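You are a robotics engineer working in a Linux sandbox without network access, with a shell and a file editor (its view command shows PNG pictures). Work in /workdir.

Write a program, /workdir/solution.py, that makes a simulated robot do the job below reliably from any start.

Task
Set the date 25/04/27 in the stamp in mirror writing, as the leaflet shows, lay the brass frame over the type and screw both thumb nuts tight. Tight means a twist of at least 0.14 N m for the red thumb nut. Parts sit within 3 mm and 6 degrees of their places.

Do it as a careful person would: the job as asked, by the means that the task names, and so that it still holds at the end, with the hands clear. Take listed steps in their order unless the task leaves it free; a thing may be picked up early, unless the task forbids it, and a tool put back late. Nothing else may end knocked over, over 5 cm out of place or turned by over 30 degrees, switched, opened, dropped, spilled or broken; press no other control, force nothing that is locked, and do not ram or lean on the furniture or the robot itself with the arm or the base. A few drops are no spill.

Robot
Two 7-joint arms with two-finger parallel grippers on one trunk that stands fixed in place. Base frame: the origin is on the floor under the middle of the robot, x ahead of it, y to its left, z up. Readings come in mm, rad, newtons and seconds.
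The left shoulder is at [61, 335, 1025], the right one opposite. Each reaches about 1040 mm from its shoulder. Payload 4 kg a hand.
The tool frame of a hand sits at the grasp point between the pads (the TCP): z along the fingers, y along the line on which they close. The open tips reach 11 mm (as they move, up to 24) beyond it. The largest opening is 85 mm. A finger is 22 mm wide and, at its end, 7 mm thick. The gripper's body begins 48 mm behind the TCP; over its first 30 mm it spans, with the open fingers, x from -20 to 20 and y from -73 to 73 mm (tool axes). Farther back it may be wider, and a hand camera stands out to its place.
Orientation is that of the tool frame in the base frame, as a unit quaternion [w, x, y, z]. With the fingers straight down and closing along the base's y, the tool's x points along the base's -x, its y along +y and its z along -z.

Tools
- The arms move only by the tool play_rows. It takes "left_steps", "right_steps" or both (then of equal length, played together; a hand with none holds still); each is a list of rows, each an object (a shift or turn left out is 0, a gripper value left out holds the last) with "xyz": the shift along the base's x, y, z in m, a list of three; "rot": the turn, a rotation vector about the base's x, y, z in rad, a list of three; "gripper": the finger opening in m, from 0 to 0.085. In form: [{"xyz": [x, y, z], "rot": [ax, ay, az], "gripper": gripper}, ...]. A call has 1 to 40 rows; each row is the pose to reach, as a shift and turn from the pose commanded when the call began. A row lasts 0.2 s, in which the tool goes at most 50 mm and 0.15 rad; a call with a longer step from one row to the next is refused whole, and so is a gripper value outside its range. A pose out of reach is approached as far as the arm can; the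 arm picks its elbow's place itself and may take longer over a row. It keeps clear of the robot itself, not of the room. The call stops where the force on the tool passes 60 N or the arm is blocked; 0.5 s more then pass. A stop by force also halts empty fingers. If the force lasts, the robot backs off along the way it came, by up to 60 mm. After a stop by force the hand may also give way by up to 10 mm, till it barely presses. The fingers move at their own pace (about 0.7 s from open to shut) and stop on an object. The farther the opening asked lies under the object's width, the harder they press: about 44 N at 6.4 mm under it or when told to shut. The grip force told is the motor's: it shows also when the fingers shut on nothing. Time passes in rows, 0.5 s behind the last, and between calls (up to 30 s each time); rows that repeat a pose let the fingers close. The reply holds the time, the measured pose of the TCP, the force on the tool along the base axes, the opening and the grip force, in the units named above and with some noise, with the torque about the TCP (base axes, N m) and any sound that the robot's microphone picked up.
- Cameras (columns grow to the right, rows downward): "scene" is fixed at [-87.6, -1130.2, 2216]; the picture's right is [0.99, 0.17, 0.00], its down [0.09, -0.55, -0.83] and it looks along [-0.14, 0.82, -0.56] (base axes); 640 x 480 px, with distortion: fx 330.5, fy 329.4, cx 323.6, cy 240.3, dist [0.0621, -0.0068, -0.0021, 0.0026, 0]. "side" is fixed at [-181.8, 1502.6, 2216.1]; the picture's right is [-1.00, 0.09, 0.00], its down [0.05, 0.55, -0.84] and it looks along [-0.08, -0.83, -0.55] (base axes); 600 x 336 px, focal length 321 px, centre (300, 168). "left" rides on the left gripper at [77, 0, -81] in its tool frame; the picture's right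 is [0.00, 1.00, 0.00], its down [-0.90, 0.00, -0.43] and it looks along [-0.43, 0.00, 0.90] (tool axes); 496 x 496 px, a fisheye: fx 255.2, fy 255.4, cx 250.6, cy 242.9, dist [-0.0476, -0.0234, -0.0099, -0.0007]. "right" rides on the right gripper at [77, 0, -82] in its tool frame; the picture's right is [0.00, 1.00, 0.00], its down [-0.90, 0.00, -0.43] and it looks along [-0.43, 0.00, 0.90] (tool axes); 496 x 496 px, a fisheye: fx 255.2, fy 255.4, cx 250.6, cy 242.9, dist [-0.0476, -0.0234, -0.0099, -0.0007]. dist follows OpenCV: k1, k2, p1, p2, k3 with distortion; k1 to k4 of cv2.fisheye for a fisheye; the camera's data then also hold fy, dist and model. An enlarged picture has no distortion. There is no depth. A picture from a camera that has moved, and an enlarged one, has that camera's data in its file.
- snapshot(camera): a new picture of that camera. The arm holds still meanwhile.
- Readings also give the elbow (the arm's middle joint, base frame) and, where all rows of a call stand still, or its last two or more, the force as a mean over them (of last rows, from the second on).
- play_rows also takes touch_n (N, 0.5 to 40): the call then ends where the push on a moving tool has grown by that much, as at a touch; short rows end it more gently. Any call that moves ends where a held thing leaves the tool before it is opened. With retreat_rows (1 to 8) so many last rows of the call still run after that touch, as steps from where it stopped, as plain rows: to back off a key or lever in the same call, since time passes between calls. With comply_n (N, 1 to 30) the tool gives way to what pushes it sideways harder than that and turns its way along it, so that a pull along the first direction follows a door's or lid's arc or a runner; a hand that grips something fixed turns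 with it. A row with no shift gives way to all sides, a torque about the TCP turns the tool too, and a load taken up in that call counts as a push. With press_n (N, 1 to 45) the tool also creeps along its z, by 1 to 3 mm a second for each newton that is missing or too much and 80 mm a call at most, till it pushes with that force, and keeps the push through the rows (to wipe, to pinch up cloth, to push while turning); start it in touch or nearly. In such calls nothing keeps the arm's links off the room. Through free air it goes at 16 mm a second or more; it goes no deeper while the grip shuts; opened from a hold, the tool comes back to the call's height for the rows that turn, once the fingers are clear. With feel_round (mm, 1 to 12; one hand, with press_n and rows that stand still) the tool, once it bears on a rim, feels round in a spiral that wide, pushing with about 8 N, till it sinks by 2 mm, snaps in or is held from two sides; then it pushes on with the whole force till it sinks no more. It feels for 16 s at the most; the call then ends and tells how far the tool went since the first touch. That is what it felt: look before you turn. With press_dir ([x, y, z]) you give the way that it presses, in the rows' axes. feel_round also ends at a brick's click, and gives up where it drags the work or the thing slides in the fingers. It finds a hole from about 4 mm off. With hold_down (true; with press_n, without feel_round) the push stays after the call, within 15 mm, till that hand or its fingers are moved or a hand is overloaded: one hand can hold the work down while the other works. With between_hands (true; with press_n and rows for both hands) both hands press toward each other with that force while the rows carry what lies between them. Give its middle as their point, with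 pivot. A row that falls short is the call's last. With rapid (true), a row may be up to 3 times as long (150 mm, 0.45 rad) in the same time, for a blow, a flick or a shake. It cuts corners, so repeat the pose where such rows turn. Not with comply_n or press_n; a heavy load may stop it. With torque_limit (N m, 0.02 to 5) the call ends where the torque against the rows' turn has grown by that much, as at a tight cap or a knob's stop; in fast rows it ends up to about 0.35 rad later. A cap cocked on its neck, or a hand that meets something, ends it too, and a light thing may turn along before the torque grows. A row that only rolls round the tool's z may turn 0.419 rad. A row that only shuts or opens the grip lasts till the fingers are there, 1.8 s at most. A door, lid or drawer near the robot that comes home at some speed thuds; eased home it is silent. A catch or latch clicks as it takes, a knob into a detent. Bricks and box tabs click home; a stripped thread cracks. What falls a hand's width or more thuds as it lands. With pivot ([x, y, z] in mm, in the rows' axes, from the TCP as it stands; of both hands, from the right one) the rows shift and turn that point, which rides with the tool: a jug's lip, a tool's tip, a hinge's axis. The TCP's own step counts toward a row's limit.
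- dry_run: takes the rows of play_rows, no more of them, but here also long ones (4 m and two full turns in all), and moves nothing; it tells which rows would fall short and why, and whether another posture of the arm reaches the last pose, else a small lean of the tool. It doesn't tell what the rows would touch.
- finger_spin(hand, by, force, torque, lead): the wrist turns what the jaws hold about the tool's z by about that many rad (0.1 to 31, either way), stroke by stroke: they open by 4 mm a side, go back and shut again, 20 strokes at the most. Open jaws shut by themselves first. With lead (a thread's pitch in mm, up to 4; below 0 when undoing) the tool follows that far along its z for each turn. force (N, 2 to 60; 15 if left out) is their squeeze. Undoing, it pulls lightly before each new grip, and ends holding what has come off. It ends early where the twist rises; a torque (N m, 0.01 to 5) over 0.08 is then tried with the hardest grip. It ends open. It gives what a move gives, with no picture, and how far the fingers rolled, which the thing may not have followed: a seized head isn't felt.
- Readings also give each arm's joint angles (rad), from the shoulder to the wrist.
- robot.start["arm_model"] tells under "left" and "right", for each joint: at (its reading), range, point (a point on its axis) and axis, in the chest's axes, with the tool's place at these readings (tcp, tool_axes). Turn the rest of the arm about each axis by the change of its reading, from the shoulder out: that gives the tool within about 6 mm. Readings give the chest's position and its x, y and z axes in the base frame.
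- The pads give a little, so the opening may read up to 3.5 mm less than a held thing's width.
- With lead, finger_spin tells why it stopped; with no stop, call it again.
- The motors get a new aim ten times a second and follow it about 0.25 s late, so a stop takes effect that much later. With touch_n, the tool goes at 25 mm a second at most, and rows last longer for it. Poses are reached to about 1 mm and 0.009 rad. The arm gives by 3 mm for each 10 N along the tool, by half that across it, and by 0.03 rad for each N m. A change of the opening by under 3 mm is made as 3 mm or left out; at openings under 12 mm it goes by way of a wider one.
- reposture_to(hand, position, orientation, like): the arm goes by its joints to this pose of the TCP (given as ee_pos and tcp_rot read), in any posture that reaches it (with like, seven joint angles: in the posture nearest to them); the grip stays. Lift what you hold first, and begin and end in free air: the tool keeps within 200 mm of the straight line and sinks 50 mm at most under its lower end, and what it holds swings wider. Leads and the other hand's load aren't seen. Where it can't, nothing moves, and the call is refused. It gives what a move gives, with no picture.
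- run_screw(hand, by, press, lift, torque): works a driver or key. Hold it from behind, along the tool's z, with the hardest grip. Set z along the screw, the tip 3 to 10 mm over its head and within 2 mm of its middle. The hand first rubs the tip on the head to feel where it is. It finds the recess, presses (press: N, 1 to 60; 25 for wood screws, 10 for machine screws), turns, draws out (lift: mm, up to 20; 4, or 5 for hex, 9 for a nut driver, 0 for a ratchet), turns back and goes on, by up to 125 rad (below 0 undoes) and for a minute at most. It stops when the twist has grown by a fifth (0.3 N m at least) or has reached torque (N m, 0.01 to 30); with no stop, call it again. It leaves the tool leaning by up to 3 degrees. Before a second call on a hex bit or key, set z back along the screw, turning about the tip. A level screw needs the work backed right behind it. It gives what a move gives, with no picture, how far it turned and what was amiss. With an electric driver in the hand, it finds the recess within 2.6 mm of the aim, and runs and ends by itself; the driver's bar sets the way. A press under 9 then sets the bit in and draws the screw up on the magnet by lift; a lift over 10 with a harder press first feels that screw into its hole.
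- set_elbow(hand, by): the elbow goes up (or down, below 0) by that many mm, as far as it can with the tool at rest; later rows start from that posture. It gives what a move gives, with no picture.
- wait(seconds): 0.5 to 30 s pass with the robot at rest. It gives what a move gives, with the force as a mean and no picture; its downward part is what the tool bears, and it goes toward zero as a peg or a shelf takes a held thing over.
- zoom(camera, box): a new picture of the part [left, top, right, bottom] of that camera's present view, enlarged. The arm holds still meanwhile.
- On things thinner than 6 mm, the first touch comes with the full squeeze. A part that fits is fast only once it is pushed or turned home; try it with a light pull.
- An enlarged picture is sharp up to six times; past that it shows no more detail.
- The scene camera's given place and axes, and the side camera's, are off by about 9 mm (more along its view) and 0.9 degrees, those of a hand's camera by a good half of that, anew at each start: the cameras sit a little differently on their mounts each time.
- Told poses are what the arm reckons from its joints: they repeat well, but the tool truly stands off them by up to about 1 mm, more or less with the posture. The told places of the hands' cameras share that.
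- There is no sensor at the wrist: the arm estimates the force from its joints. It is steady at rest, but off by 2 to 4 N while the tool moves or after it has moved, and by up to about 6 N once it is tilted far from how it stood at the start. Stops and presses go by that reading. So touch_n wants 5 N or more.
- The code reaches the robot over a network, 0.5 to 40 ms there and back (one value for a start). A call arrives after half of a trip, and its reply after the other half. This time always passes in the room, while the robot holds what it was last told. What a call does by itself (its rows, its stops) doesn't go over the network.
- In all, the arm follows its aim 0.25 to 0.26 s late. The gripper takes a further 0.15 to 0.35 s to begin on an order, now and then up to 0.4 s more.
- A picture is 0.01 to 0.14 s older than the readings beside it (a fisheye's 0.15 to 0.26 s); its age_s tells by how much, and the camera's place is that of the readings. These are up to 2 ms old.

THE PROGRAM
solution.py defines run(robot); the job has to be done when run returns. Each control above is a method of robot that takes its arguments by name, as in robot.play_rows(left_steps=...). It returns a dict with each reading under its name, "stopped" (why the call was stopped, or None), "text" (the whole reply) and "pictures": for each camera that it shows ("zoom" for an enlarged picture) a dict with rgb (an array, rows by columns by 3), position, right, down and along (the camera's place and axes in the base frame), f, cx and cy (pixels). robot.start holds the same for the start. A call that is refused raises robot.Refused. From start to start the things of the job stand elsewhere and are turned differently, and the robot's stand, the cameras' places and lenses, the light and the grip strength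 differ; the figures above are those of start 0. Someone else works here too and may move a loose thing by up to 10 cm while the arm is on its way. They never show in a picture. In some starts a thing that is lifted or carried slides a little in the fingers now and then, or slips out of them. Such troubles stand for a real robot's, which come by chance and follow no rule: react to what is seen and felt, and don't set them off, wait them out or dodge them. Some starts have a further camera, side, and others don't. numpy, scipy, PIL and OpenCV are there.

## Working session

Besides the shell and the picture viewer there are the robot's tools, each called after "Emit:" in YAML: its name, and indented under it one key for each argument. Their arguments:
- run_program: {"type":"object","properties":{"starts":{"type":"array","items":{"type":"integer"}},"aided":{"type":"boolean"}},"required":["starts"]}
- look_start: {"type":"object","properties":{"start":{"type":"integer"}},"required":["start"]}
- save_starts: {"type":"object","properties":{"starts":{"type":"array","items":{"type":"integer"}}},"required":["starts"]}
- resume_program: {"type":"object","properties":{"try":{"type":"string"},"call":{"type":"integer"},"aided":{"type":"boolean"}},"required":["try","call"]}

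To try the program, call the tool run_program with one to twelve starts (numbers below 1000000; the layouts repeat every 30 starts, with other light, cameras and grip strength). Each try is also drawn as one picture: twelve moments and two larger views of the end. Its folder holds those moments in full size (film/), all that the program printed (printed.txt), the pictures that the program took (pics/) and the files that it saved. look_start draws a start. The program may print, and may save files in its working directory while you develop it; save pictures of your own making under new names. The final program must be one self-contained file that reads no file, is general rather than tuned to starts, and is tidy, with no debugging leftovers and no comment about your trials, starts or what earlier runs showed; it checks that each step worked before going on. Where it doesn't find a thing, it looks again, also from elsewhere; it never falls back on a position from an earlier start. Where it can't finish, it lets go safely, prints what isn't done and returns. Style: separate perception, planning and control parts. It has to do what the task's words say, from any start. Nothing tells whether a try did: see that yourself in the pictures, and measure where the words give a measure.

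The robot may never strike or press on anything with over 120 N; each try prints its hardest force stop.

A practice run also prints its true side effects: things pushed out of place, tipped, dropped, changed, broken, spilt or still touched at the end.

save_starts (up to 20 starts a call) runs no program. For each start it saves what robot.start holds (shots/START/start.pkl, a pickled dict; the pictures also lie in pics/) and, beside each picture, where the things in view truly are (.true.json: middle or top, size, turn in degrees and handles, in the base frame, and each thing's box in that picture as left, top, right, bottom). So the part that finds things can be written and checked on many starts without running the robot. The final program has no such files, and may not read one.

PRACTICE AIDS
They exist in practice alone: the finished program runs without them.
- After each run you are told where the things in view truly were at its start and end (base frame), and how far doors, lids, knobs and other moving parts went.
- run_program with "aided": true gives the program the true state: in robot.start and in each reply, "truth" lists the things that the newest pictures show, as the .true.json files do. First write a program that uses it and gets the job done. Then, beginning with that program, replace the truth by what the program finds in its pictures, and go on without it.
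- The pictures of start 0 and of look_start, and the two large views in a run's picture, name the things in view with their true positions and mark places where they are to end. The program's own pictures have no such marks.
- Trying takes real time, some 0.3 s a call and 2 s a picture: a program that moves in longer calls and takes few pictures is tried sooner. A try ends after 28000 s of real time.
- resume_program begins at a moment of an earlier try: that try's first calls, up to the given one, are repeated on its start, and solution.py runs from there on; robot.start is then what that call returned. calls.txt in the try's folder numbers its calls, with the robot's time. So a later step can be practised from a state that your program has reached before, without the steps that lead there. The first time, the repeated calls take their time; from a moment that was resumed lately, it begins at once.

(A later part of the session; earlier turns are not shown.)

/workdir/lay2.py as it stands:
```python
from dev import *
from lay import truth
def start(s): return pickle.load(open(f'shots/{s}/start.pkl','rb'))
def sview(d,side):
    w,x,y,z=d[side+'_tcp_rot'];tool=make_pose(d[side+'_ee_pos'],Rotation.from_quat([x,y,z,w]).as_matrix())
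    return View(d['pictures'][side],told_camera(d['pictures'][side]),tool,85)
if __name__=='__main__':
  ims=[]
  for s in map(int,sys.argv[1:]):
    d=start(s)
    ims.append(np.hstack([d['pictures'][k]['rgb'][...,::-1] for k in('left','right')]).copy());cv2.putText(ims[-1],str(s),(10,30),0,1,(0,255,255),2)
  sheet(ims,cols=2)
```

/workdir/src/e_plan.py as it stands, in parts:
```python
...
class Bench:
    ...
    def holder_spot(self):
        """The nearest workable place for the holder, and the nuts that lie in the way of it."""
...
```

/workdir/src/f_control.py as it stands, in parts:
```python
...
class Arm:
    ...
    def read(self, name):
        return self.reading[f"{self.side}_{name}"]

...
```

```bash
        area = self.mat @ make_pose([BESIDE_MAT / 4, -10, 0]), (MAT_HALF[0] + BESIDE_MAT / 4, MAT_HALF[1] - 10)
        return np.min([-box_distance(*area, points),
                       *(box_distance(pose, half, points) for pose, half in self.blocks(without))], axis=0)

    def workable(self, holder, spare):
        """Whether an upright hand reaches both ends of a holder at this pose, clear of the leaflets."""
        ends = transform(holder, [[-STUD_X - 4, 0, 0], [STUD_X + 4, 0, 0]])
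        return (transform(np.linalg.inv(self.mat), ends)[:, 1].max() < MAT_HALF[1] - 30 - spare
                and all(overreach(self.shoulder, at_height(tool_pose(end, 0), self.table + TRAVEL_HEIGHT)) < -spare
                        for end in ends))

    def holder_spot(self):
        """The nearest workable place for the holder, and the nuts that lie in the way of it."""
        shifts = grid_points(np.eye(4), (260, 260), 10.0)
        options = [(np.linalg.norm(shift) + 120 * abs(spin), shift, spin)
                   for shift in shifts for spin in (0.0, -0.15, 0.15, -0.3, 0.3, -0.45, 0.45)]
        best = (np.inf, None, [])
        for cost, shift, spin in sorted(options, key=lambda option: option[0]):
            if cost > best[0]:
                break
            pose = level_pose(self.holder[:3, 3] + shift, yaw_of(self.holder) + spin)
            if not self.workable(pose, 10.0) or not self.fits_holder(pose):
                continue
            in_way = [nut for nut in self.nuts if box_distance(pose, HOLDER_HALF, nut[:3, 3]) < NUT_RADIUS + 14]
            best = min(best, (cost + 90 * len(in_way), pose, in_way), key=lambda option: option[0])
        if best[1] is None:
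            raise Trouble("there is no free place for the holder within reach")
        return best[1:]

    def fits_holder(self, pose):
        footprint = grid_points(pose, HOLDER_HALF, 11.0)
        if self.frame is not None and box_distance(self.frame, (20, 50), footprint).min() < 3:
            return False            # the fingers need this room to take the frame
        return self.room(footprint, [self.holder, *self.nuts]).min() > 16

    def lift_between(self, start, end):
        """How high the holder must be carried from one pose to the other."""
        way = difference(start, end)
        swept = np.vstack([grid_points(start @ nudge(share * way), HOLDER_HALF, 11.0)
                           for share in np.linspace(0, 1, 12)])
        return 12 + max([0.0] + [pose[2, 3] - self.table for pose, half in self.blocks([self.holder])
                                 if box_distance(pose, half, swept).min() < 6])

    def nut_grip(self, nut, upright=False):
        """The grip on a nut that leaves most room round the hand. Leaning keeps the pads upright."""
        obstacles, options = self.obstacles([nut]), []
        for lean in (0.0,) if upright else (0.0, 0.1, -0.1, 0.2, -0.2, 0.3, -0.3, 0.4, -0.4, 0.5, -0.5):
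            for yaw in yaw_of(self.mat) + np.arange(0, 2 * np.pi, np.pi / 12):
                tips = nut[:3, 3] + (7 * abs(lean) - 9) * UP
                grip = finger_pose(tips, yaw, 2 * NUT_RADIUS, lean * heading(yaw + np.pi / 2))
                winding = abs(winding_for(self.shoulder, tips, yaw))
                if winding < 2.4 and overreach(self.shoulder, shifted(grip, GRIP_LIFT * UP)) < -4:
                    gap = min(hand_gap(shifted(grip, lift * UP), NUT_OPENING, obstacles) for lift in (0, 60))
                    options.append((min(gap, 7) - 3 * abs(lean) - 0.3 * winding, gap, grip))
        _, gap, grip = max(options, key=lambda option: option[0], default=(0, -1, None))
        return grip if gap > 0 else None

    def free_spot(self, thing, room, keep_free=()):
        """The place nearest to a thing that is within easy reach and has this much room."""
        spots = grid_points(self.mat, MAT_HALF, 10.0)
        free = self.room(spots, [thing])
        for pose, half in keep_free:
            free = np.minimum(free, box_distance(pose, half, spots))
        cost = (np.linalg.norm(spots - thing[:3, 3], axis=1) + 30 * (room - free).clip(0)
                + 30 * (np.linalg.norm((spots - self.shoulder)[:, :2], axis=1) - ARM_REACH + 40).clip(0))
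        return shifted(thing, (spots[cost.argmin()] - thing[:3, 3]) * [1, 1, 0])

    def stroke_yaw(self, end):
        """The tool's yaw for a nut: along the row, with the camera on the side that has room."""
        obstacles, stud = self.obstacles([self.holder]), self.stud(end)

        def merit(yaw):
            gap = min(hand_gap(stroke_pose(stud, yaw, angle), STROKE_OPENING, obstacles)
                      for angle in (-STROKE_ANGLE, STROKE_ANGLE))
            return min(gap, 15) - 30 * max(0.0, abs(winding_for(self.shoulder, stud[:3, 3], yaw)) - 2.0)

        return max((yaw_of(stud) + np.pi, yaw_of(stud)), key=merit)


'''
s=s.replace("""of the stretched arm
""","""of the stretched arm
CAMERA_BOX = np.array([(35, -25, -130), (105, 25, -62)])
TRAVEL_HEIGHT = 115.0     # of the TCP over the table; whatever is carried then clears everything
GRIP_LIFT = 30.0          # this much of the way to and from a grip is straight up and down
ROWS_PER_CALL, TURN_PER_ROW = 40, 0.14
NUT_OPENING, STROKE_OPENING, STROKE_ANGLE = 33.0, 27.0, 0.62
""",1)
s=s.replace("""    rising = [at_height(here, min(height, here[2, 3] + GRIP_LIFT))] if here[2, 3] < height - 3 else []
    over = [within_reach(shoulder, at_height(pose, height), 3.0) for pose in (here, there) if pose[2, 3] < height - 3]
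    return rising * (len(rising) and distance(over[0], here) > 0) + over + [there]
""","""    return [*way_up(shoulder, here, height), *way_up(shoulder, there, height)[::-1], there]
""").replace("def travel_path(",'''def way_up(shoulder, tool, height):
    """Straight up to this height; at the edge of the arm's reach the last part draws in."""
    if tool[2, 3] > height - 3:
        return []
    top = within_reach(shoulder, at_height(tool, height), 3.0)
    return [top] if distance(top, tool) < 1 else [at_height(tool, min(height, tool[2, 3] + GRIP_LIFT)), top]


def travel_path(''')
s=s.replace("    return min(np.maximum(low - local, local - high)","    return min(np.maximum(np.array(low) - local, local - high)")
open('src/e_plan.py','w').write(s)
s=open('src/f_control.py').read()
s=s.replace("""ROWS_PER_CALL = 40
TURN_PER_ROW = 0.14


""","")
a=s.index("    def lower(")
s=s[:a]+'''    def lower(self, goal, beyond, force=5.0, pace=1.5):
        """Sinks straight down on this pose and a little beyond; tells how high over it the tool stopped."""
        waypoints = [at_height(goal, self.aim[2, 3] - 1), shifted(goal, -beyond * UP)]
        self.follow(waypoints, pace=pace, rest=0, touch_n=force)
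        return self.tool[2, 3] - goal[2, 3]

    def set_fingers(self, opening):
        self.play([self.aim], {0: opening})


'''
s=s.replace("""    def snapshot(self):""","""    def calibrate(self):
        \"\"\"Measures how the camera sits on the hand; tells whether that worked.\"\"\"
        self.mount = self.told_mount
        views = [self.zoom(transform(self.tool, box_corners((-22, side * 30, -36), (22, side * 60, 22))))
                 for side in (-1, 1)]
        fit = fit_fingers(views)
        if fit.quality > 0.8:
            self.mount = np.linalg.inv(fit.pose) @ views[0].camera
        return fit.quality > 0.8

    def snapshot(self):""")
open('src/f_control.py','w').write(s)
E
cat > src/g_job.py <<'E'
# ======================================================================================
# The job's steps
# ======================================================================================

# Searches as (ranges, freedom): for a part that should not have moved, and for one that may have.
STAMP_NEAR = ([2, 2, 0, 0, 0, 0], [2, 2, 0.3, 0, 0, 0.004])
STAMP_FAR = ([9, 9, 0, 0, 0, 0.06], [5, 5, 0.3, 0, 0, 0.05])
# Sideways offsets for renewed tries at a fit, in the holder's axes.
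PROBES = [(0, 0), (0, 0), (0.5, 0), (-0.5, 0), (0, 0.5), (0, -0.5), (1, 0), (-1, 0)]


class Kind:
    """How one kind of part is held, and how it may slide between the fingers."""

    def __init__(self, name, outline, widths, opening, near, far):
        self.name, self.outline, self.widths, self.opening = name, outline, widths, opening
        self.near, self.far = near, far


A_TYPE = Kind("type", TYPE, (14.5, 18.5), 26.0,
              ([2, 0, 0, 0, 0, 0], [2, 0.2, 0.3, 0.002, 0.005, 0.003]),
              ([7, 0, 6, 0, 0.25, 0], [4, 0.2, 4, 0.002, 0.2, 0.003]))
A_FRAME = Kind("frame", FRAME, (33.0, 38.0), 46.0,
               ([2, 1, 0, 0, 0, 0.01], [2, 0.5, 0.5, 0.01, 0.02, 0.01]),
               ([8, 0, 5, 0, 0.12, 0], [5, 0.5, 3, 0.03, 0.1, 0.01]))
A_NUT = Kind("nut", NUT, (17.0, 22.5), 28.0,
             ([2, 0, 0, 0, 0, 0], [2, 0.3, 0.3, 0, 0, 0]),
             ([6, 0, 5, 0, 0.3, 0], [4, 0.3, 3, 0, 0.2, 0]))
A_HOLDER = Kind("holder", None, (34.0, 50.0), 58.0, None, None)


class Job:
    def __init__(self, robot):
        self.robot = robot
        self.arm = self.bench = None
        self.load = self.held = None        # the kind of part in the hand, and its pose there
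        self.surveys = 0
        self.types_set, self.frame_laid, self.nuts_on, self.tight = 0, False, [], False

    # ---- the whole job

    def do(self):
        self.take_position()
        self.attempt(self.bring_holder_near)
        for index in range(len(DATE)):
            self.attempt(self.set_type, index)
        self.attempt(self.lay_frame)
        for end in (1, -1):
            self.attempt(self.put_nut_on, end)
            self.attempt(self.run_nut_down, end)
        self.attempt(self.tighten)

    def attempt(self, step, *arguments, tries=5):
        for count in range(tries):
            try:
                if count or not self.surveys:
                    self.look_round()
                return step(*arguments)
            except (Trouble, self.robot.Refused) as trouble:
                print(f"{step.__name__}: {trouble}")
        raise Trouble(f"gave up after {tries} tries")

    def undone(self):
        steps = [(self.types_set == len(DATE), f"setting the characters {DATE[self.types_set:]}"),
                 (self.frame_laid, "laying the frame"), (len(self.nuts_on) == 2, "putting on both nuts"),
                 (self.tight, "tightening the nuts")]
        return [name for done, name in steps if not done]

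    def withdraw(self):
        """Sets down what is still in the hand and takes the hand clear."""
        if self.load and self.holds():
            thing = self.arm.tool @ self.held
            self.set_down(self.bench.free_spot(thing, 40.0))
        self.go(survey_poses(self.arm.shoulder, self.bench.mat, 0)[1])

    # ---- moving and handling

    def go(self, goal, opening=None):
        arm = self.arm
        arm.move(*travel_path(arm.shoulder, arm.aim, goal, self.bench.table + TRAVEL_HEIGHT), opening=opening)

    def go_look(self, pose, back, height, opening=None):
        tool = tool_pose(transform(pose, [back, 0, height]), yaw_of(pose))
        self.go(within_reach(self.arm.shoulder, tool), None if self.load else opening)

    def holds(self):
        return self.load.widths[0] < self.arm.opening < self.load.widths[1]

    def grasp(self, kind, grip, part):
        self.arm.move(grip, pace=5.0, rest=1, touch_n=14.0)
        self.arm.set_fingers(0.0)
        self.load, self.held = kind, centred(np.linalg.inv(self.arm.tool) @ part)
        if not self.holds():
            width = self.arm.opening
            self.release()
            raise Trouble(f"the fingers shut to {width} mm instead of on the {kind.name}")

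    def release(self):
        self.arm.set_fingers(max(self.load.opening, self.arm.opening + 6))
        self.load = self.held = None

    def tool_for(self, part):
        return part @ np.linalg.inv(self.held)

    def set_down(self, part):
        """Puts the load on the table at this pose of the part."""
        height = {A_TYPE: TYPE_HEIGHT, A_FRAME: FRAME_THICKNESS, A_NUT: NUT_HEIGHT}[self.load]
        goal = self.tool_for(at_height(part, self.bench.table + height))
        self.go(shifted(goal, GRIP_LIFT * UP))
        self.arm.move(shifted(goal, 5 * UP), pace=5.0, rest=0, touch_n=12.0)
        self.arm.lower(goal, 3.0)
        self.release()

    # ---- finding the things

    def take_position(self):
        """Finds the mat, parks the arm that is farther from it and calibrates the other's camera."""
        arms = [Arm(self.robot, side) for side in ("left", "right")]
        views = [arm.view_of(arm.lens) for arm in arms]
        for spin in (0.7, -1.4, None):
            mat = find_mat(views)
            if mat is not None:
                break
            if spin is None:
                raise Trouble("the mat is not to be seen")
            for arm in arms:
                arm.move(tool_pose(arm.aim[:3, 3], yaw_and_lean(arm.aim)[0] + spin))
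                views.append(arm.snapshot())
        arm, idle = sorted(arms, key=lambda arm: np.linalg.norm(arm.shoulder - mat[:3, 3]))
        self.arm, self.bench = arm, Bench(mat, arm.shoulder)
        idle.move(*parking_path(idle.shoulder, idle.tool, mat))
        for pose in survey_poses(arm.shoulder, mat, 0):
            self.go(pose)
            if arm.calibrate():
                return
        raise Trouble("the hand's camera does not show the fingers clearly")

    def stamp(self):
        return stamp_outline(self.types_set, self.frame_laid, self.nuts_on)

    def look_round(self):
        """Looks over the whole table and finds every part anew."""
        arm, bench, views = self.arm, self.bench, []
        if self.load and not self.holds():
            self.load = self.held = None
        for pose in survey_poses(arm.shoulder, bench.mat, self.surveys):
            self.go(pose, None if self.load else FULL_OPENING)
            views.append(arm.snapshot())
        self.surveys += 1
        survey = Survey(views, bench.mat)
        self.find_holder(survey.frames(HOLDER_HEIGHT + FRAME_SEAT) if self.frame_laid else survey.holders())
        bench.rack, bench.types = next(iter(survey.racks()), None), []
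        bench.nuts = survey.nuts([(bench.holder, [((-104, -22, -HOLDER_HEIGHT), (104, 22, THREAD_START))])])
        if not self.frame_laid and self.load is not A_FRAME:
            bench.frame = bench.rest = next(iter(survey.frames()), None)

    def find_holder(self, guesses):
        bench = self.bench
        for guess in guesses:
            guess = at_height(guess, bench.table + HOLDER_HEIGHT)
            if self.look_at_holder(guess if bench.holder is None else facing(guess, yaw_of(bench.holder))):
                return
        raise Trouble("the holder is not to be seen")

    def look_at_holder(self, guess):
        """Measures the holder from above; the first time this also gives the table's height."""
        bench = self.bench
        self.go_look(guess, 0, 85, FULL_OPENING)
        view = self.arm.zoom(transform(guess, box_corners((-116, -32, 0), (116, 32, 20))))
        ranges, freedom = STAMP_FAR
        fit = measure(view, self.stamp(), guess, ranges, freedom)
        fit = measure(view, self.stamp(), fit.pose, np.divide(ranges, 4), [5, 5, 0.3 if self.types_set else 3, 0, 0, 0.05])
        if fit.good:
            bench.holder = fit.pose
            bench.mat = at_height(bench.mat, fit.pose[2, 3] - HOLDER_HEIGHT)
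        return fit.good

    def track_stamp(self, view):
        solids = [(view.tool @ self.held, self.load.outline.boxes)] if self.load else []
        fit = track(view, self.stamp(), self.bench.holder, STAMP_NEAR, STAMP_FAR, solids)
        if not fit.good:
            raise Trouble("the holder is no longer where it was")
        self.bench.holder = fit.pose

    def track_load(self, view):
        if not self.holds():
            raise Trouble(f"the {self.load.name} is no longer in the hand")
        fit = track(view, self.load.outline, view.tool @ self.held, self.load.near, self.load.far)
        if not fit.good:
            raise Trouble(f"the {self.load.name} does not sit in the hand as it did")
        self.held = np.linalg.inv(view.tool) @ fit.pose

    # ---- making the holder workable

    def bring_holder_near(self):
        arm, bench = self.arm, self.bench
        while not bench.workable(bench.holder, 0.0):
            spot, in_way = bench.holder_spot()
            for nut in in_way:
                self.shift_nut(nut, [(spot, HOLDER_HALF)])
            if in_way and not self.look_at_holder(bench.holder):
                raise Trouble("the holder is no longer where it was")
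            self.carry_holder(spot)
            if not self.look_at_holder(spot):
                raise Trouble("the holder is not where it was set down")

    def carry_holder(self, spot):
        arm, bench = self.arm, self.bench
        grip = reachable_grip(arm.shoulder, bench.holder[:3, 3] - 22 * UP, yaw_of(bench.holder), 44.0, rise=22.0)
        self.go(shifted(grip, GRIP_LIFT * UP), 66.0)
        self.track_stamp(arm.zoom(transform(bench.holder, box_corners((-110, -28, 0), (20, 28, 20)))))
        lift = bench.lift_between(bench.holder, spot) * UP
        self.grasp(A_HOLDER, grip, bench.holder)
        goal = finger_pose(spot[:3, 3] - 22 * UP, yaw_of(spot), 44.0)
        try:
            arm.move(within_reach(arm.shoulder, shifted(grip, lift), 0.0), shifted(goal, lift), pace=10.0)
        finally:
            arm.lower(at_height(arm.aim, goal[2, 3]), 6.0, force=10.0, pace=2.5)
            self.release()

    # ---- seating a part on the stamp

    def align(self, seat, lift, shown):
        """Holds the load over its seat and measures both in one picture of the box `shown`."""
        self.go(self.tool_for(shifted(self.bench.holder @ seat, lift * UP)))
        view = self.arm.zoom(transform(self.bench.holder @ seat, box_corners(*shown)))
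        self.track_load(view)
        self.track_stamp(view)
        return view

    # ---- the types

    def set_type(self, index):
        if self.load is not A_TYPE:
            self.pick_type(DATE[index])
        self.insert_type(type_seat(index))
        self.check_type(index)
        self.types_set = index + 1

    def read_rack(self):
        bench = self.bench
        if bench.rack is None:
            raise Trouble("the rack is not to be seen")
        faces = at_height(bench.rack, bench.table + RACK_FLOOR + TYPE_HEIGHT)
        self.go_look(faces, 50, 130, FULL_OPENING)
        views = [self.arm.zoom(transform(faces, box_corners((side * 125, -60, 0), (side * -10, 60, 0))))
                 for side in (-1, 1)]
        bench.types = read_types(views, faces, RACK_HALF)

    def pick_type(self, character):
        arm, bench = self.arm, self.bench
        if not bench.types:
            self.read_rack()
        guess = next((pose for name, pose in bench.types if name == character), None)
        if guess is None:
            raise Trouble(f"no type '{character}' is to be seen")
        self.go(shifted(self.type_grip(guess), 22 * UP), 30.0)
        view = arm.zoom(transform(guess, box_corners((-16, -20, -TYPE_HEIGHT), (16, 20, 0))))
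        fit = measure(view, TYPE, guess, [4, 4, 0, 0, 0, 0.1], [3, 3, 0.3, 0, 0, 0.1])
        if not fit.good or not shows_character(view, fit.pose, character):
            raise Trouble(f"the type '{character}' is no longer where it was")
        bench.types = [(name, pose) for name, pose in bench.types if pose is not guess]
        self.grasp(A_TYPE, self.type_grip(fit.pose), fit.pose)

    def type_grip(self, pose):
        return reachable_grip(self.arm.shoulder, transform(pose, [-2.5, 0, -14]), yaw_of(pose), 2 * STEM_HALF[1])

    def insert_type(self, seat):
        arm = self.arm
        self.align(seat, TYPE_HEIGHT + 6, ((-50, -24, -FACE_SEAT), (14, 24, TYPE_HEIGHT + 6)))
        for probe in PROBES:
            self.align(seat, POCKET_DEPTH + 7, ((-45, -22, -FACE_SEAT), (8, 22, POCKET_DEPTH + 7)))
            goal = self.tool_for(self.bench.holder @ seat @ make_pose([*probe, 0]))
            if arm.lower(goal, 2.0) < POCKET_DEPTH - 5:
                return self.release()
        raise Trouble("the type does not go into its pocket")

    def check_type(self, index):
        arm, holder, seat = self.arm, self.bench.holder, type_seat(index)
        self.go(shifted(arm.aim, 35 * UP))
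        view = arm.zoom(transform(holder @ seat, box_corners((-40, -22, -FACE_SEAT), (14, 22, 0))))
        fit = measure(view, FACE, holder @ seat, [1.5, 1.5, 0, 0, 0, 0], [0.7, 0.7, 2, 0, 0, 0.05])
        error = difference(holder @ seat, fit.pose)
        if not fit.good or np.abs(error[:3]).max() > 2 or not shows_character(view, fit.pose, DATE[index]):
            raise Trouble("the type does not sit in its pocket")

    # ---- the frame

    def lay_frame(self):
        if self.load is not A_FRAME:
            self.pick_frame()
        arm, seat = self.arm, make_pose(FRAME_SEAT * UP)
        clear = FACE_SEAT - FRAME_SEAT + FRAME_THICKNESS
        self.align(seat, clear + 16, ((-112, -26, -FRAME_SEAT), (30, 26, clear + 16)))
        for probe in PROBES:
            self.align(seat, clear + 4, ((-108, -24, 0), (30, 24, clear + 4)))
            if arm.lower(self.tool_for(self.bench.holder @ seat @ make_pose([*probe, 0])), 1.0) < 4:
                break
        else:
            raise Trouble("the frame does not go over the types")
        self.release()
        self.frame_laid = True
        if not self.look_at_holder(self.bench.holder):
            self.frame_laid = False
            raise Trouble("the frame does not lie on the types")

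    def pick_frame(self):
        arm, bench = self.arm, self.bench
        if bench.frame is None:
            raise Trouble("the frame is not to be seen")
        self.go(shifted(self.frame_grip(bench.frame), 45 * UP), 50.0)
        view = arm.zoom(transform(bench.frame, box_corners((-116, -28, 0), (60, 28, 0))))
        fit = measure(view, FRAME, bench.frame, [9, 5, 0, 0, 0, 0.05], [5, 5, 1, 0, 0, 0.05])
        if not fit.good:
            raise Trouble("the frame is no longer where it was")
        self.grasp(A_FRAME, self.frame_grip(fit.pose), fit.pose)
        bench.frame, bench.rest = None, fit.pose

    def frame_grip(self, pose):
        return reachable_grip(self.arm.shoulder, pose[:3, 3] - 7 * UP, yaw_of(pose), 2 * FRAME_HALF[1])

    # ---- the nuts

    def pick_nut(self, guess, grip):
        arm, bench = self.arm, self.bench
        if grip is None:
            raise Trouble("there is no room to take the nut")
        self.go(shifted(grip, 25 * UP), NUT_OPENING)
        nut = level_pose(guess[:3, 3], yaw_and_lean(grip)[0])
        view = arm.zoom(transform(nut, box_corners((-22, -22, -NUT_HEIGHT), (22, 22, 0))))
        fit = measure(view, NUT, nut, [7, 7, 0, 0, 0, 0], [5, 5, 0.3, 0, 0, 0])
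        if not fit.good:
            raise Trouble("the nut is no longer where it was")
        self.grasp(A_NUT, shifted(grip, (fit.pose - nut)[:3, 3]), fit.pose)
        bench.nuts = [other for other in bench.nuts if other is not guess]

    def shift_nut(self, nut, keep_free=()):
        """Moves a nut to a free place within easy reach."""
        bench = self.bench
        spot = bench.free_spot(nut, 42.0, keep_free)
        self.pick_nut(nut, bench.nut_grip(nut))
        self.set_down(level_pose(spot[:3, 3], yaw_and_lean(self.arm.aim)[0]))
        bench.nuts.append(spot)
        return spot

    def put_nut_on(self, end):
        arm, bench = self.arm, self.bench
        if self.load is not A_NUT:
            if not bench.nuts:
                raise Trouble("no loose nut is to be seen")
            nut = min(bench.nuts, key=lambda nut: distance(nut, bench.stud(end)))
            if bench.nut_grip(nut, upright=True) is None:
                nut = self.shift_nut(nut)
            self.pick_nut(nut, bench.nut_grip(nut, upright=True))
        seat = nut_seat(end, THREAD_START) @ level_pose([0, 0, 0], bench.stroke_yaw(end) - yaw_of(bench.holder))
        for probe in PROBES:
            view = self.align(seat, 22, ((-45, -24, FRAME_SEAT - THREAD_START), (12, 24, 22)))
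            stud = measure(view, STUD, bench.stud(end), [1, 1, 0, 0, 0, 0], [0.6, 0.6, 0, 0, 0, 0])
            goal = self.tool_for(bench.holder @ seat @ make_pose([*probe, 0]))
            goal = shifted(goal, (stud.pose - bench.stud(end))[:3, 3] * stud.good)
            arm.move(shifted(goal, 8 * UP), pace=5.0, rest=0, touch_n=12.0)
            if arm.lower(goal, 3.0, pace=1.0) < 2:
                self.release()
                self.nuts_on.append(end)
                return
        raise Trouble("the nut does not go onto its stud")

    def nut_gap(self, end, yaw):
        """Opens the fingers round a nut and measures how far it stands over the frame."""
        arm, bench = self.arm, self.bench
        self.go(shifted(stroke_pose(bench.stud(end), yaw, 0.0), 18 * UP), STROKE_OPENING)
        seat = nut_seat(end) @ level_pose([0, 0, 0], yaw - yaw_of(bench.holder))
        view = arm.zoom(transform(bench.holder @ seat, box_corners((-50, -24, -NUT_HEIGHT), (22, 24, 6))))
        self.track_stamp(view)
        fit = measure(view, NUT, shifted(bench.holder @ seat, 3 * UP), [1, 1, 4, 0, 0, 0], [0.5, 0.5, 4, 0, 0, 0])
        if not fit.good:
            raise Trouble("the nut is not on its stud")
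        arm.move(stroke_pose(bench.stud(end), yaw, 0.0), pace=5.0, rest=1, touch_n=14.0)
        return fit.pose[2, 3] - bench.holder[2, 3] - NUT_SEAT

    def stroke(self, end, yaw, way=1, press=2.0, limit=0.28, rows=9):
        """Takes the nut at one end of the swing and turns it; tells how far, and whether the twist stopped it."""
        arm, stud = self.arm, self.bench.stud(end)
        now, start = wrap(yaw_and_lean(arm.aim)[0] - yaw), way * STROKE_ANGLE
        back = np.linspace(now, start, int(abs(start - now) / TURN_PER_ROW) + 2)
        poses = [stroke_pose(stud, yaw, angle) for angle in [*back, start, start]]
        stopped = arm.play(poses, {-1: 0.0})
        if stopped or not A_NUT.widths[0] < arm.opening < A_NUT.widths[1]:
            arm.set_fingers(STROKE_OPENING)
            raise Trouble("the fingers did not get hold of the nut")
        stopped = arm.play([stroke_pose(stud, yaw, angle, press) for angle in np.linspace(start, -start, rows + 1)],
                           torque_limit=limit)
        turned = abs(wrap(yaw_and_lean(arm.tool)[0] - yaw) - start)
        arm.set_fingers(STROKE_OPENING)
        return turned, stopped is not None

    def run_nut_down(self, end):
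        """Runs a nut down to just over the frame; a lone tight nut would tip the frame."""
        yaw, per_stroke = self.bench.stroke_yaw(end), THREAD_PITCH * STROKE_ANGLE / np.pi
        for _ in range(7):
            strokes = int((self.nut_gap(end, yaw) - 1.0) / per_stroke)
            if strokes < 2:
                return
            for _ in range(min(strokes, 12)):
                if self.stroke(end, yaw)[1]:
                    break
        raise Trouble("the nut does not run down its thread")

    def screw_home(self, end):
        """Turns a nut until the twist stops it; tells how far it went."""
        yaw, total = self.bench.stroke_yaw(end), 0.0
        self.nut_gap(end, yaw)
        for _ in range(20):
            turned, stopped = self.stroke(end, yaw, press=3.5, rows=14)
            total += turned
            if stopped:
                return total
        raise Trouble("the nut does not get tight")

    def tighten(self):
        self.screw_home(-1)
        self.stroke(-1, self.bench.stroke_yaw(-1), way=-1, limit=2.0)
        for end in (1, -1, 1, -1):
            self.screw_home(end)
        self.look_at_holder(self.bench.holder)
        self.tight = True


def run(robot):
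    job = Job(robot)
    try:
        job.do()
    except (Trouble, robot.Refused) as trouble:
        print(f"Stopped: {trouble}. Not done: {', '.join(job.undone())}.")
    try:
        if job.bench:
            job.withdraw()
    except (Trouble, robot.Refused) as trouble:
        print(f"The hand could not be taken clear: {trouble}")
E
cat >> src/c_find.py <<'E'
def shows_character(view, pose, character):
    """Whether the face at this pose bears the character, the right way up."""
    top = TopView([view], pose, (12, 12), FACE_STEP)
    score, read, _ = read_face(top, top.middle, [0.0])
    return read == character and score > 0.8


E
cat > src/z_devtap.py <<'E'


class Tap:
    """development only: logs every call and pickles the replies"""
    def __init__(s, robot):
        s.r=robot; s.start=robot.start; s.Refused=robot.Refused; s.log=[('start',{},robot.start)]
    def __getattr__(s, name):
        f=getattr(s.r,name)
        def call(**k):
            o=f(**k); s.log.append((name,k,o))
            side='left' if 'left_steps' in k else 'right' if 'right_steps' in k else k.get('hand',getattr(s,'side','left'))
            s.side=side
            if name not in('zoom','snapshot','dry_run'):
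                extra=[l for l in o['text'].split('\n') if not l.startswith(('time_s','left_','right_','chest','left joints allow','right joints allow'))]
                LOG(f"  #{len(s.log)-1} t={o['time_s']} {name} {({a:(len(b) if 'steps' in a else b) for a,b in k.items()})} p={o[side+'_ee_pos']} F={o[side+'_wrist_force']} T={o[side+'_ft_torque']} w={o[side+'_gripper_width']} g={o[side+'_gripper_force']} j={np.round(o[side+'_joint angles'],2).tolist()} {' '.join(extra)}")
            else: LOG(f"  #{len(s.log)-1} {name} {k if name!='dry_run' else o['text']}")
            return o
        return call
def show(p): return np.r_[p[:3,3],np.degrees(Rotation.from_matrix(p[:3,:3]).as_euler('xyz'))].round(2)
LINES=[];FITS=[]
def LOG(*a): LINES.append(' '.join(map(str,a)))
_print=print
def print(*a): LOG('!!',*a);_print(f'#{len(TAP.log)-1}',*a)
def _wrap(cls,name):
    f=getattr(cls,name)
    def g(self,*a,**k):
        LOG('>',name,[x for x in a if isinstance(x,(int,float,str))])
        o=f(self,*a,**k)
        if isinstance(o,(int,float,tuple,np.floating,np.bool_)): LOG('<',name,o)
        return o
    g.__name__=name;setattr(cls,name,g)
for _n in [n for n in vars(Job) if callable(getattr(Job,n)) and n not in('__init__','go','go_look','holds','tool_for','stamp','attempt','type_grip','frame_grip','track_load','track_stamp','grasp','release')]: _wrap(Job,_n)
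_wrap(Arm,'lower');_wrap(Arm,'calibrate')
_measure=measure
def measure(view,outline,guess,ranges,freedom,solids=()):
    f=_measure(view,outline,guess,ranges,freedom,solids)
    n=next((k for k in('TYPE','FACE','FRAME','NUT','STUD') if globals()[k] is outline),'STAMP')
    FITS.append((len(TAP.log)-1,n,view.camera,view.tool,view.opening,outline.__dict__,guess,f.pose,ranges,freedom,solids))
    LOG(f'    fit{len(FITS)-1}',n,show(f.pose),'d',show(np.linalg.inv(guess)@f.pose),f'q={f.quality:.2f} n={f.count}')
    return f
_run=run
def run(robot):
    import pickle,traceback
    global TAP
    np.set_printoptions(suppress=True,linewidth=200,precision=2)
    TAP=Tap(robot)
    try: _run(TAP)
    except Exception: print(traceback.format_exc()[-900:])
    finally:
        pickle.dump(TAP.log,open('log.pkl','wb'));pickle.dump(FITS,open('fits.pkl','wb'));open('log.txt','w').write('\n'.join(LINES))
E
./build.sh && cat > t10.py <<'E'
from ld import *
from lay import truth
from lay2 import start,sview
import time
ims=[]
for s in range(30):
    T=truth(s);d=start(s);mat=find_mat([sview(d,k) for k in('left','right')])
    sh=min((shoulder_of(d,k) for k in('left','right')),key=lambda p:np.linalg.norm(p-mat[:3,3]))
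    def tp(name,z): return [facing(level_pose([*t['centre'][:2],z],np.radians(t['yaw'])),yaw_of(mat)) for t in T if t['name']==name]
    b=Bench(mat,sh);b.holder=tp('date stamp holder',753.6)[0];b.frame=b.rest=tp('brass clamp frame',735)[0];b.nuts=tp('red thumb nut',732)
    b.rack=tp('five type',728)[0]@make_pose([95,28,0]) if tp('five type',0) else tp('type rack',728)[0]
    t0=time.time();H=b.holder;msg=''
    im=np.full((230,400,3),255,'u1')
    px=lambda P:(transform(np.linalg.inv(mat),P)[...,:2]*[.5,-.5]+[165,115]).astype(np.int32)
    def rect(p,h,c):cv2.polylines(im,[px(transform(p,[[-h[0],-h[1],0],[h[0],-h[1],0],[h[0],h[1],0],[-h[0],h[1],0]]))],True,c)
    rect(mat,MAT_HALF,(0,200,0));cv2.circle(im,tuple(px(sh).tolist()),359,(255,0,0))
    for p,h in b.blocks():rect(p,h,(0,0,0))
    if not b.workable(b.holder,0):
        spot,way=b.holder_spot();g=reachable_grip(sh,H[:3,3]-22*UP,yaw_of(H),44,22)
        for n in way:
            sp=b.free_spot(n,42,[(spot,HOLDER_HALF)]);gr=b.nut_grip(n);b.nuts=[o for o in b.nuts if o is not n]+[sp];rect(sp,(10,10),(0,0,255));msg+=f' shift lean {np.linalg.norm(yaw_and_lean(gr)[1]):.1f}'
        msg+=f' MOVE {distance(spot,H):.0f} {np.degrees(yaw_of(spot)-yaw_of(H)):.0f} lift {b.lift_between(H,spot):.0f} lean {np.linalg.norm(yaw_and_lean(g)[1]):.2f} gap {hand_gap(g,66,b.obstacles([H])):.0f}';b.holder=spot;rect(spot,HOLDER_HALF,(0,0,255))
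    msg+=f' framegap {hand_gap(reachable_grip(sh,b.frame[:3,3]-7*UP,yaw_of(b.frame),36),50,b.obstacles([b.frame])):.0f}'
    b.frame=None
    for n in list(b.nuts):
        g=b.nut_grip(n,True)
        if g is None:
            g=b.nut_grip(n);sp=b.free_spot(n,42);rect(sp,(10,10),(255,0,255))
            msg+=f' far lean {np.linalg.norm(yaw_and_lean(g)[1]):.1f} gap {hand_gap(g,33,b.obstacles([n])):.0f}/{hand_gap(shifted(g,(sp-n)[:3,3]),33,b.obstacles([n])):.0f}' if g is not None else ' NOGRIP'
        else: msg+=f' nutgap {hand_gap(g,33,b.obstacles([n])):.0f}'
    for e in(1,-1):
        y=b.stroke_yaw(e);msg+=f' w{winding_for(sh,b.stud(e)[:3,3],y):.1f} g{min(hand_gap(stroke_pose(b.stud(e),y,a),27,b.obstacles([b.holder])) for a in(-.62,.62)):.0f}'
    print(s,msg,f'{time.time()-t0:.1f}s');cv2.putText(im,str(s),(2,20),0,.6,(0,0,0),2)
    if 'MOVE' in msg or 'far' in msg: ims.append(im)
sheet(ims)
E
python3 t10.py
```

```text
0  MOVE 25 -17 lift 12 lean 0.00 gap 11 framegap 8 nutgap 13 far lean 0.4 gap 9/-1 w-1.5 g38 w1.4 g30 0.4s
1  MOVE 35 17 lift 12 lean 0.04 gap 25 framegap 11 far lean 0.2 gap 8/12 nutgap 19 w-1.5 g31 w1.4 g36 0.6s
2  MOVE 115 -17 lift 12 lean 0.04 gap 18 framegap 44 far lean 0.3 gap 14/9 nutgap 42 w-1.4 g23 w1.5 g30 0.7s
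3  framegap 1 nutgap 7 nutgap 7 w-1.1 g36 w1.7 g28 0.3s
4  framegap 42 nutgap 41 nutgap 7 w-0.7 g13 w-0.9 g30 0.3s
5  MOVE 7 9 lift 12 lean 0.00 gap 11 framegap 51 far lean 0.1 gap 32/29 nutgap 10 w-1.5 g26 w1.4 g19 0.6s
6  MOVE 44 0 lift 12 lean 0.00 gap 28 framegap 35 nutgap 31 nutgap 23 w0.9 g29 w0.7 g36 0.3s
7  framegap 39 nutgap 13 nutgap 9 w-1.3 g29 w1.6 g33 0.2sTraceback (most recent call last):
  File "/workdir/t10.py", line 19, in <module>
    spot,way=b.holder_spot();g=reachable_grip(sh,H[:3,3]-22*UP,yaw_of(H),44,22)
             ~~~~~~~~~~~~~^^
  File "/workdir/src/e_plan.py", line 233, in holder_spot
    raise Trouble("there is no free place for the holder within reach")
dev.Trouble: there is no free place for the holder within reach
```

View /workdir/pics/m.png

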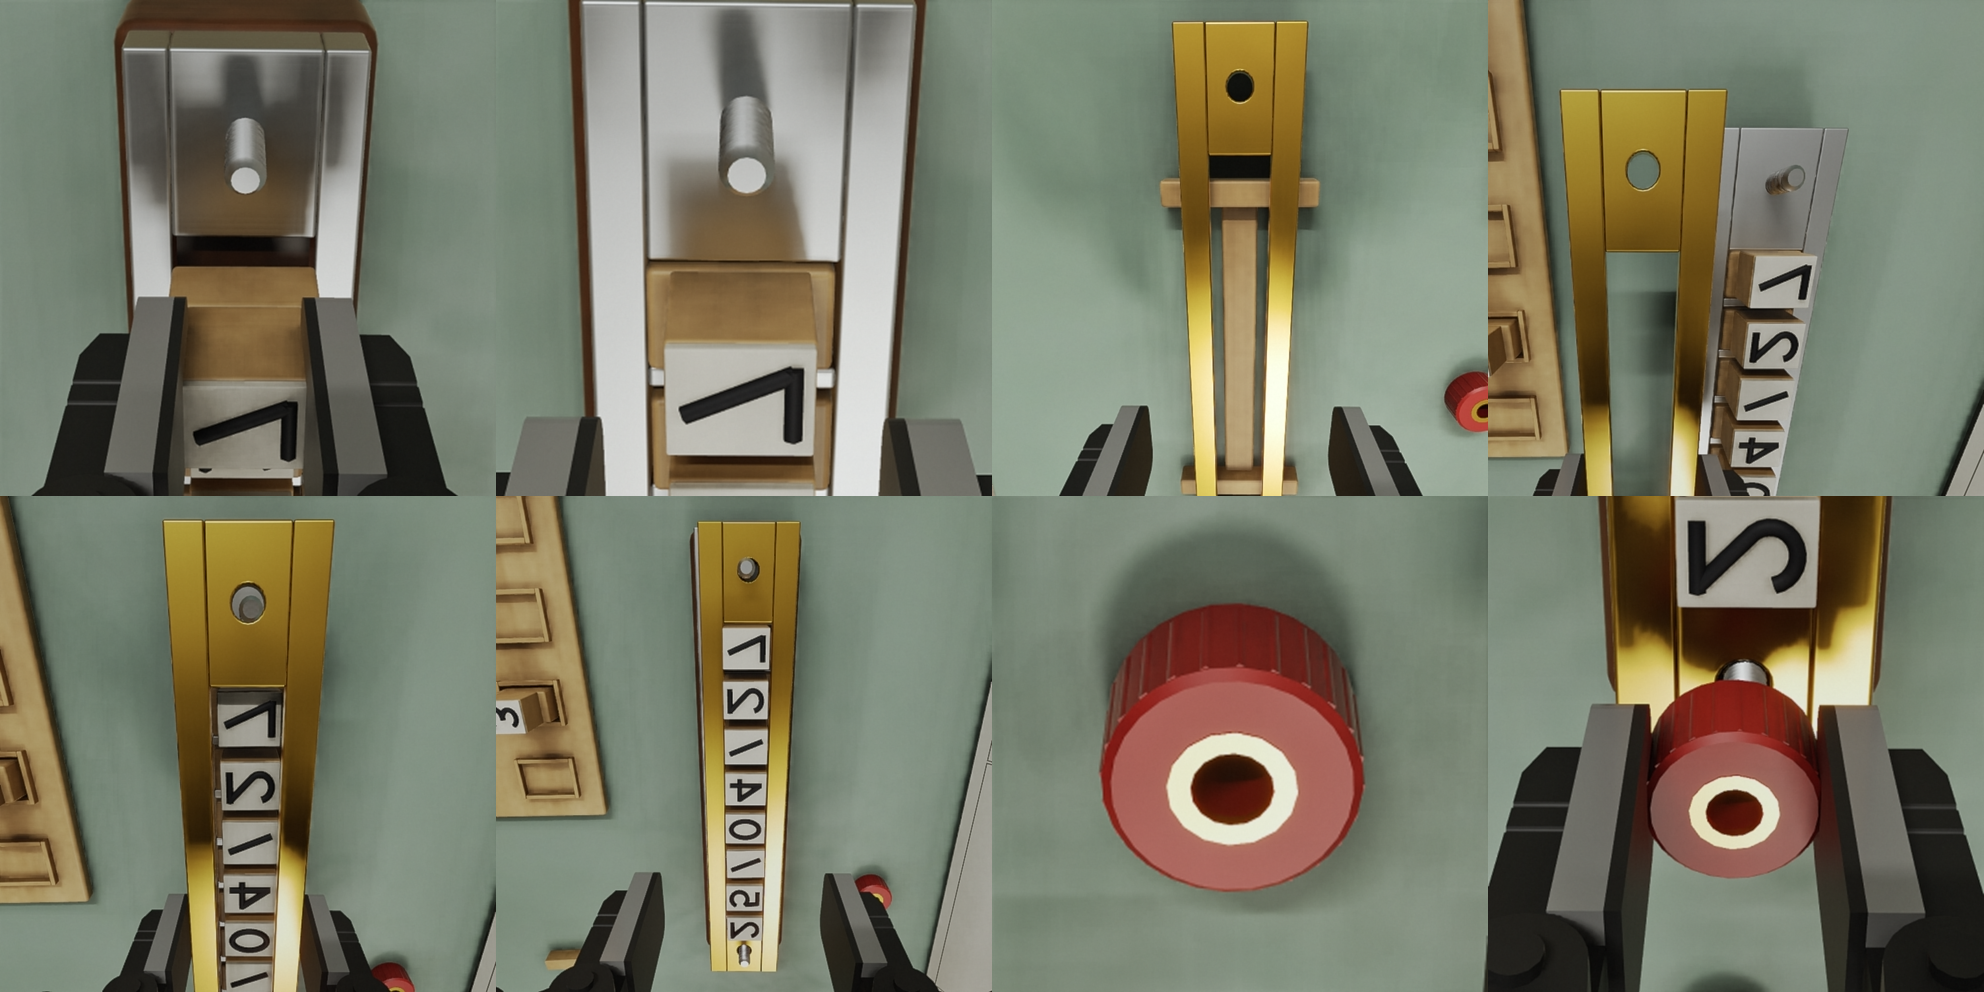

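```bash
cd /workdir && python3 - <<'E'
s=open('t10.py').read()
s=s.replace("        spot,way=b.holder_spot();g=","        try:spot,way=b.holder_spot()\n        except Trouble: spot,way=H,[];msg+=' NOSPOT'\n        g=")
open('t10.py','w').write(s)
E
python3 t10.py | tail -22
```

```text
8  NOSPOT MOVE 0 0 lift 12 lean 0.08 gap 9 framegap 74 far lean 0.1 gap 13/10 nutgap 9 w-1.1 g23 w1.8 g21 4.9s
9  framegap 38 nutgap 7 nutgap 7 w0.7 g36 w0.5 g6 0.2s
10  framegap 46 nutgap 7 nutgap 51 w1.4 g25 w1.1 g36 0.2s
11  framegap 35 nutgap 8 nutgap 20 w-1.2 g36 w1.5 g36 0.2s
12  framegap 54 nutgap 8 nutgap 15 w-2.0 g36 w0.9 g21 0.2s
13  framegap 53 nutgap 21 nutgap 14 w1.0 g50 w-2.4 g0 0.2s
14  NOSPOT MOVE 0 0 lift 12 lean 0.26 gap 12 framegap 107 far lean 0.1 gap 25/12 w1.7 g13 w1.4 g10 2.4s
15  MOVE 90 17 lift 12 lean 0.12 gap 34 framegap 1 nutgap 15 far lean 0.1 gap 7/-5 w-1.4 g38 w1.5 g28 0.6s
16  framegap 13 nutgap 9 nutgap 44 w1.0 g26 w0.8 g17 0.2s
17  framegap 1 nutgap 10 nutgap 20 w-0.3 g3 w-0.5 g36 0.2s
18  framegap 88 nutgap 4 nutgap 17 w-1.7 g41 w1.0 g13 0.2s
19  framegap 53 nutgap 36 nutgap 14 w-1.9 g25 w1.0 g25 0.2s
20  framegap 11 nutgap 11 nutgap 7 w0.8 g36 w0.6 g28 0.2s
21  MOVE 25 0 lift 12 lean 0.00 gap 14 framegap 54 far lean 0.1 gap 37/55 far lean 0.1 gap 15/39 w-1.7 g27 w1.2 g16 0.7s
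22  MOVE 25 0 lift 12 lean 0.00 gap 27 framegap 25 nutgap 20 nutgap 7 w0.9 g38 w0.7 g27 0.2s
23  MOVE 25 0 lift 12 lean 0.00 gap 25 framegap 72 nutgap 10 nutgap 17 w0.7 g21 w0.5 g25 0.4s
24  framegap 18 nutgap 9 nutgap 7 w-2.0 g36 w0.9 g33 0.4s
25  MOVE 21 -9 lift 12 lean 0.00 gap 18 framegap 47 far lean 0.1 gap 9/19 nutgap 7 w2.0 g20 w1.8 g29 0.9s
26  framegap 26 far lean 0.1 gap 32/19 far lean 0.3 gap 9/-5 w-1.2 g22 w1.7 g36 0.8s
27  MOVE 25 0 lift 12 lean 0.00 gap 40 framegap 23 nutgap 8 nutgap 28 w-1.6 g44 w-1.8 g37 0.4s
28  framegap 45 nutgap 9 nutgap 16 w1.1 g28 w0.8 g17 0.3s
29  framegap 22 nutgap 17 nutgap 11 w1.1 g37 w0.8 g36 0.3s
```

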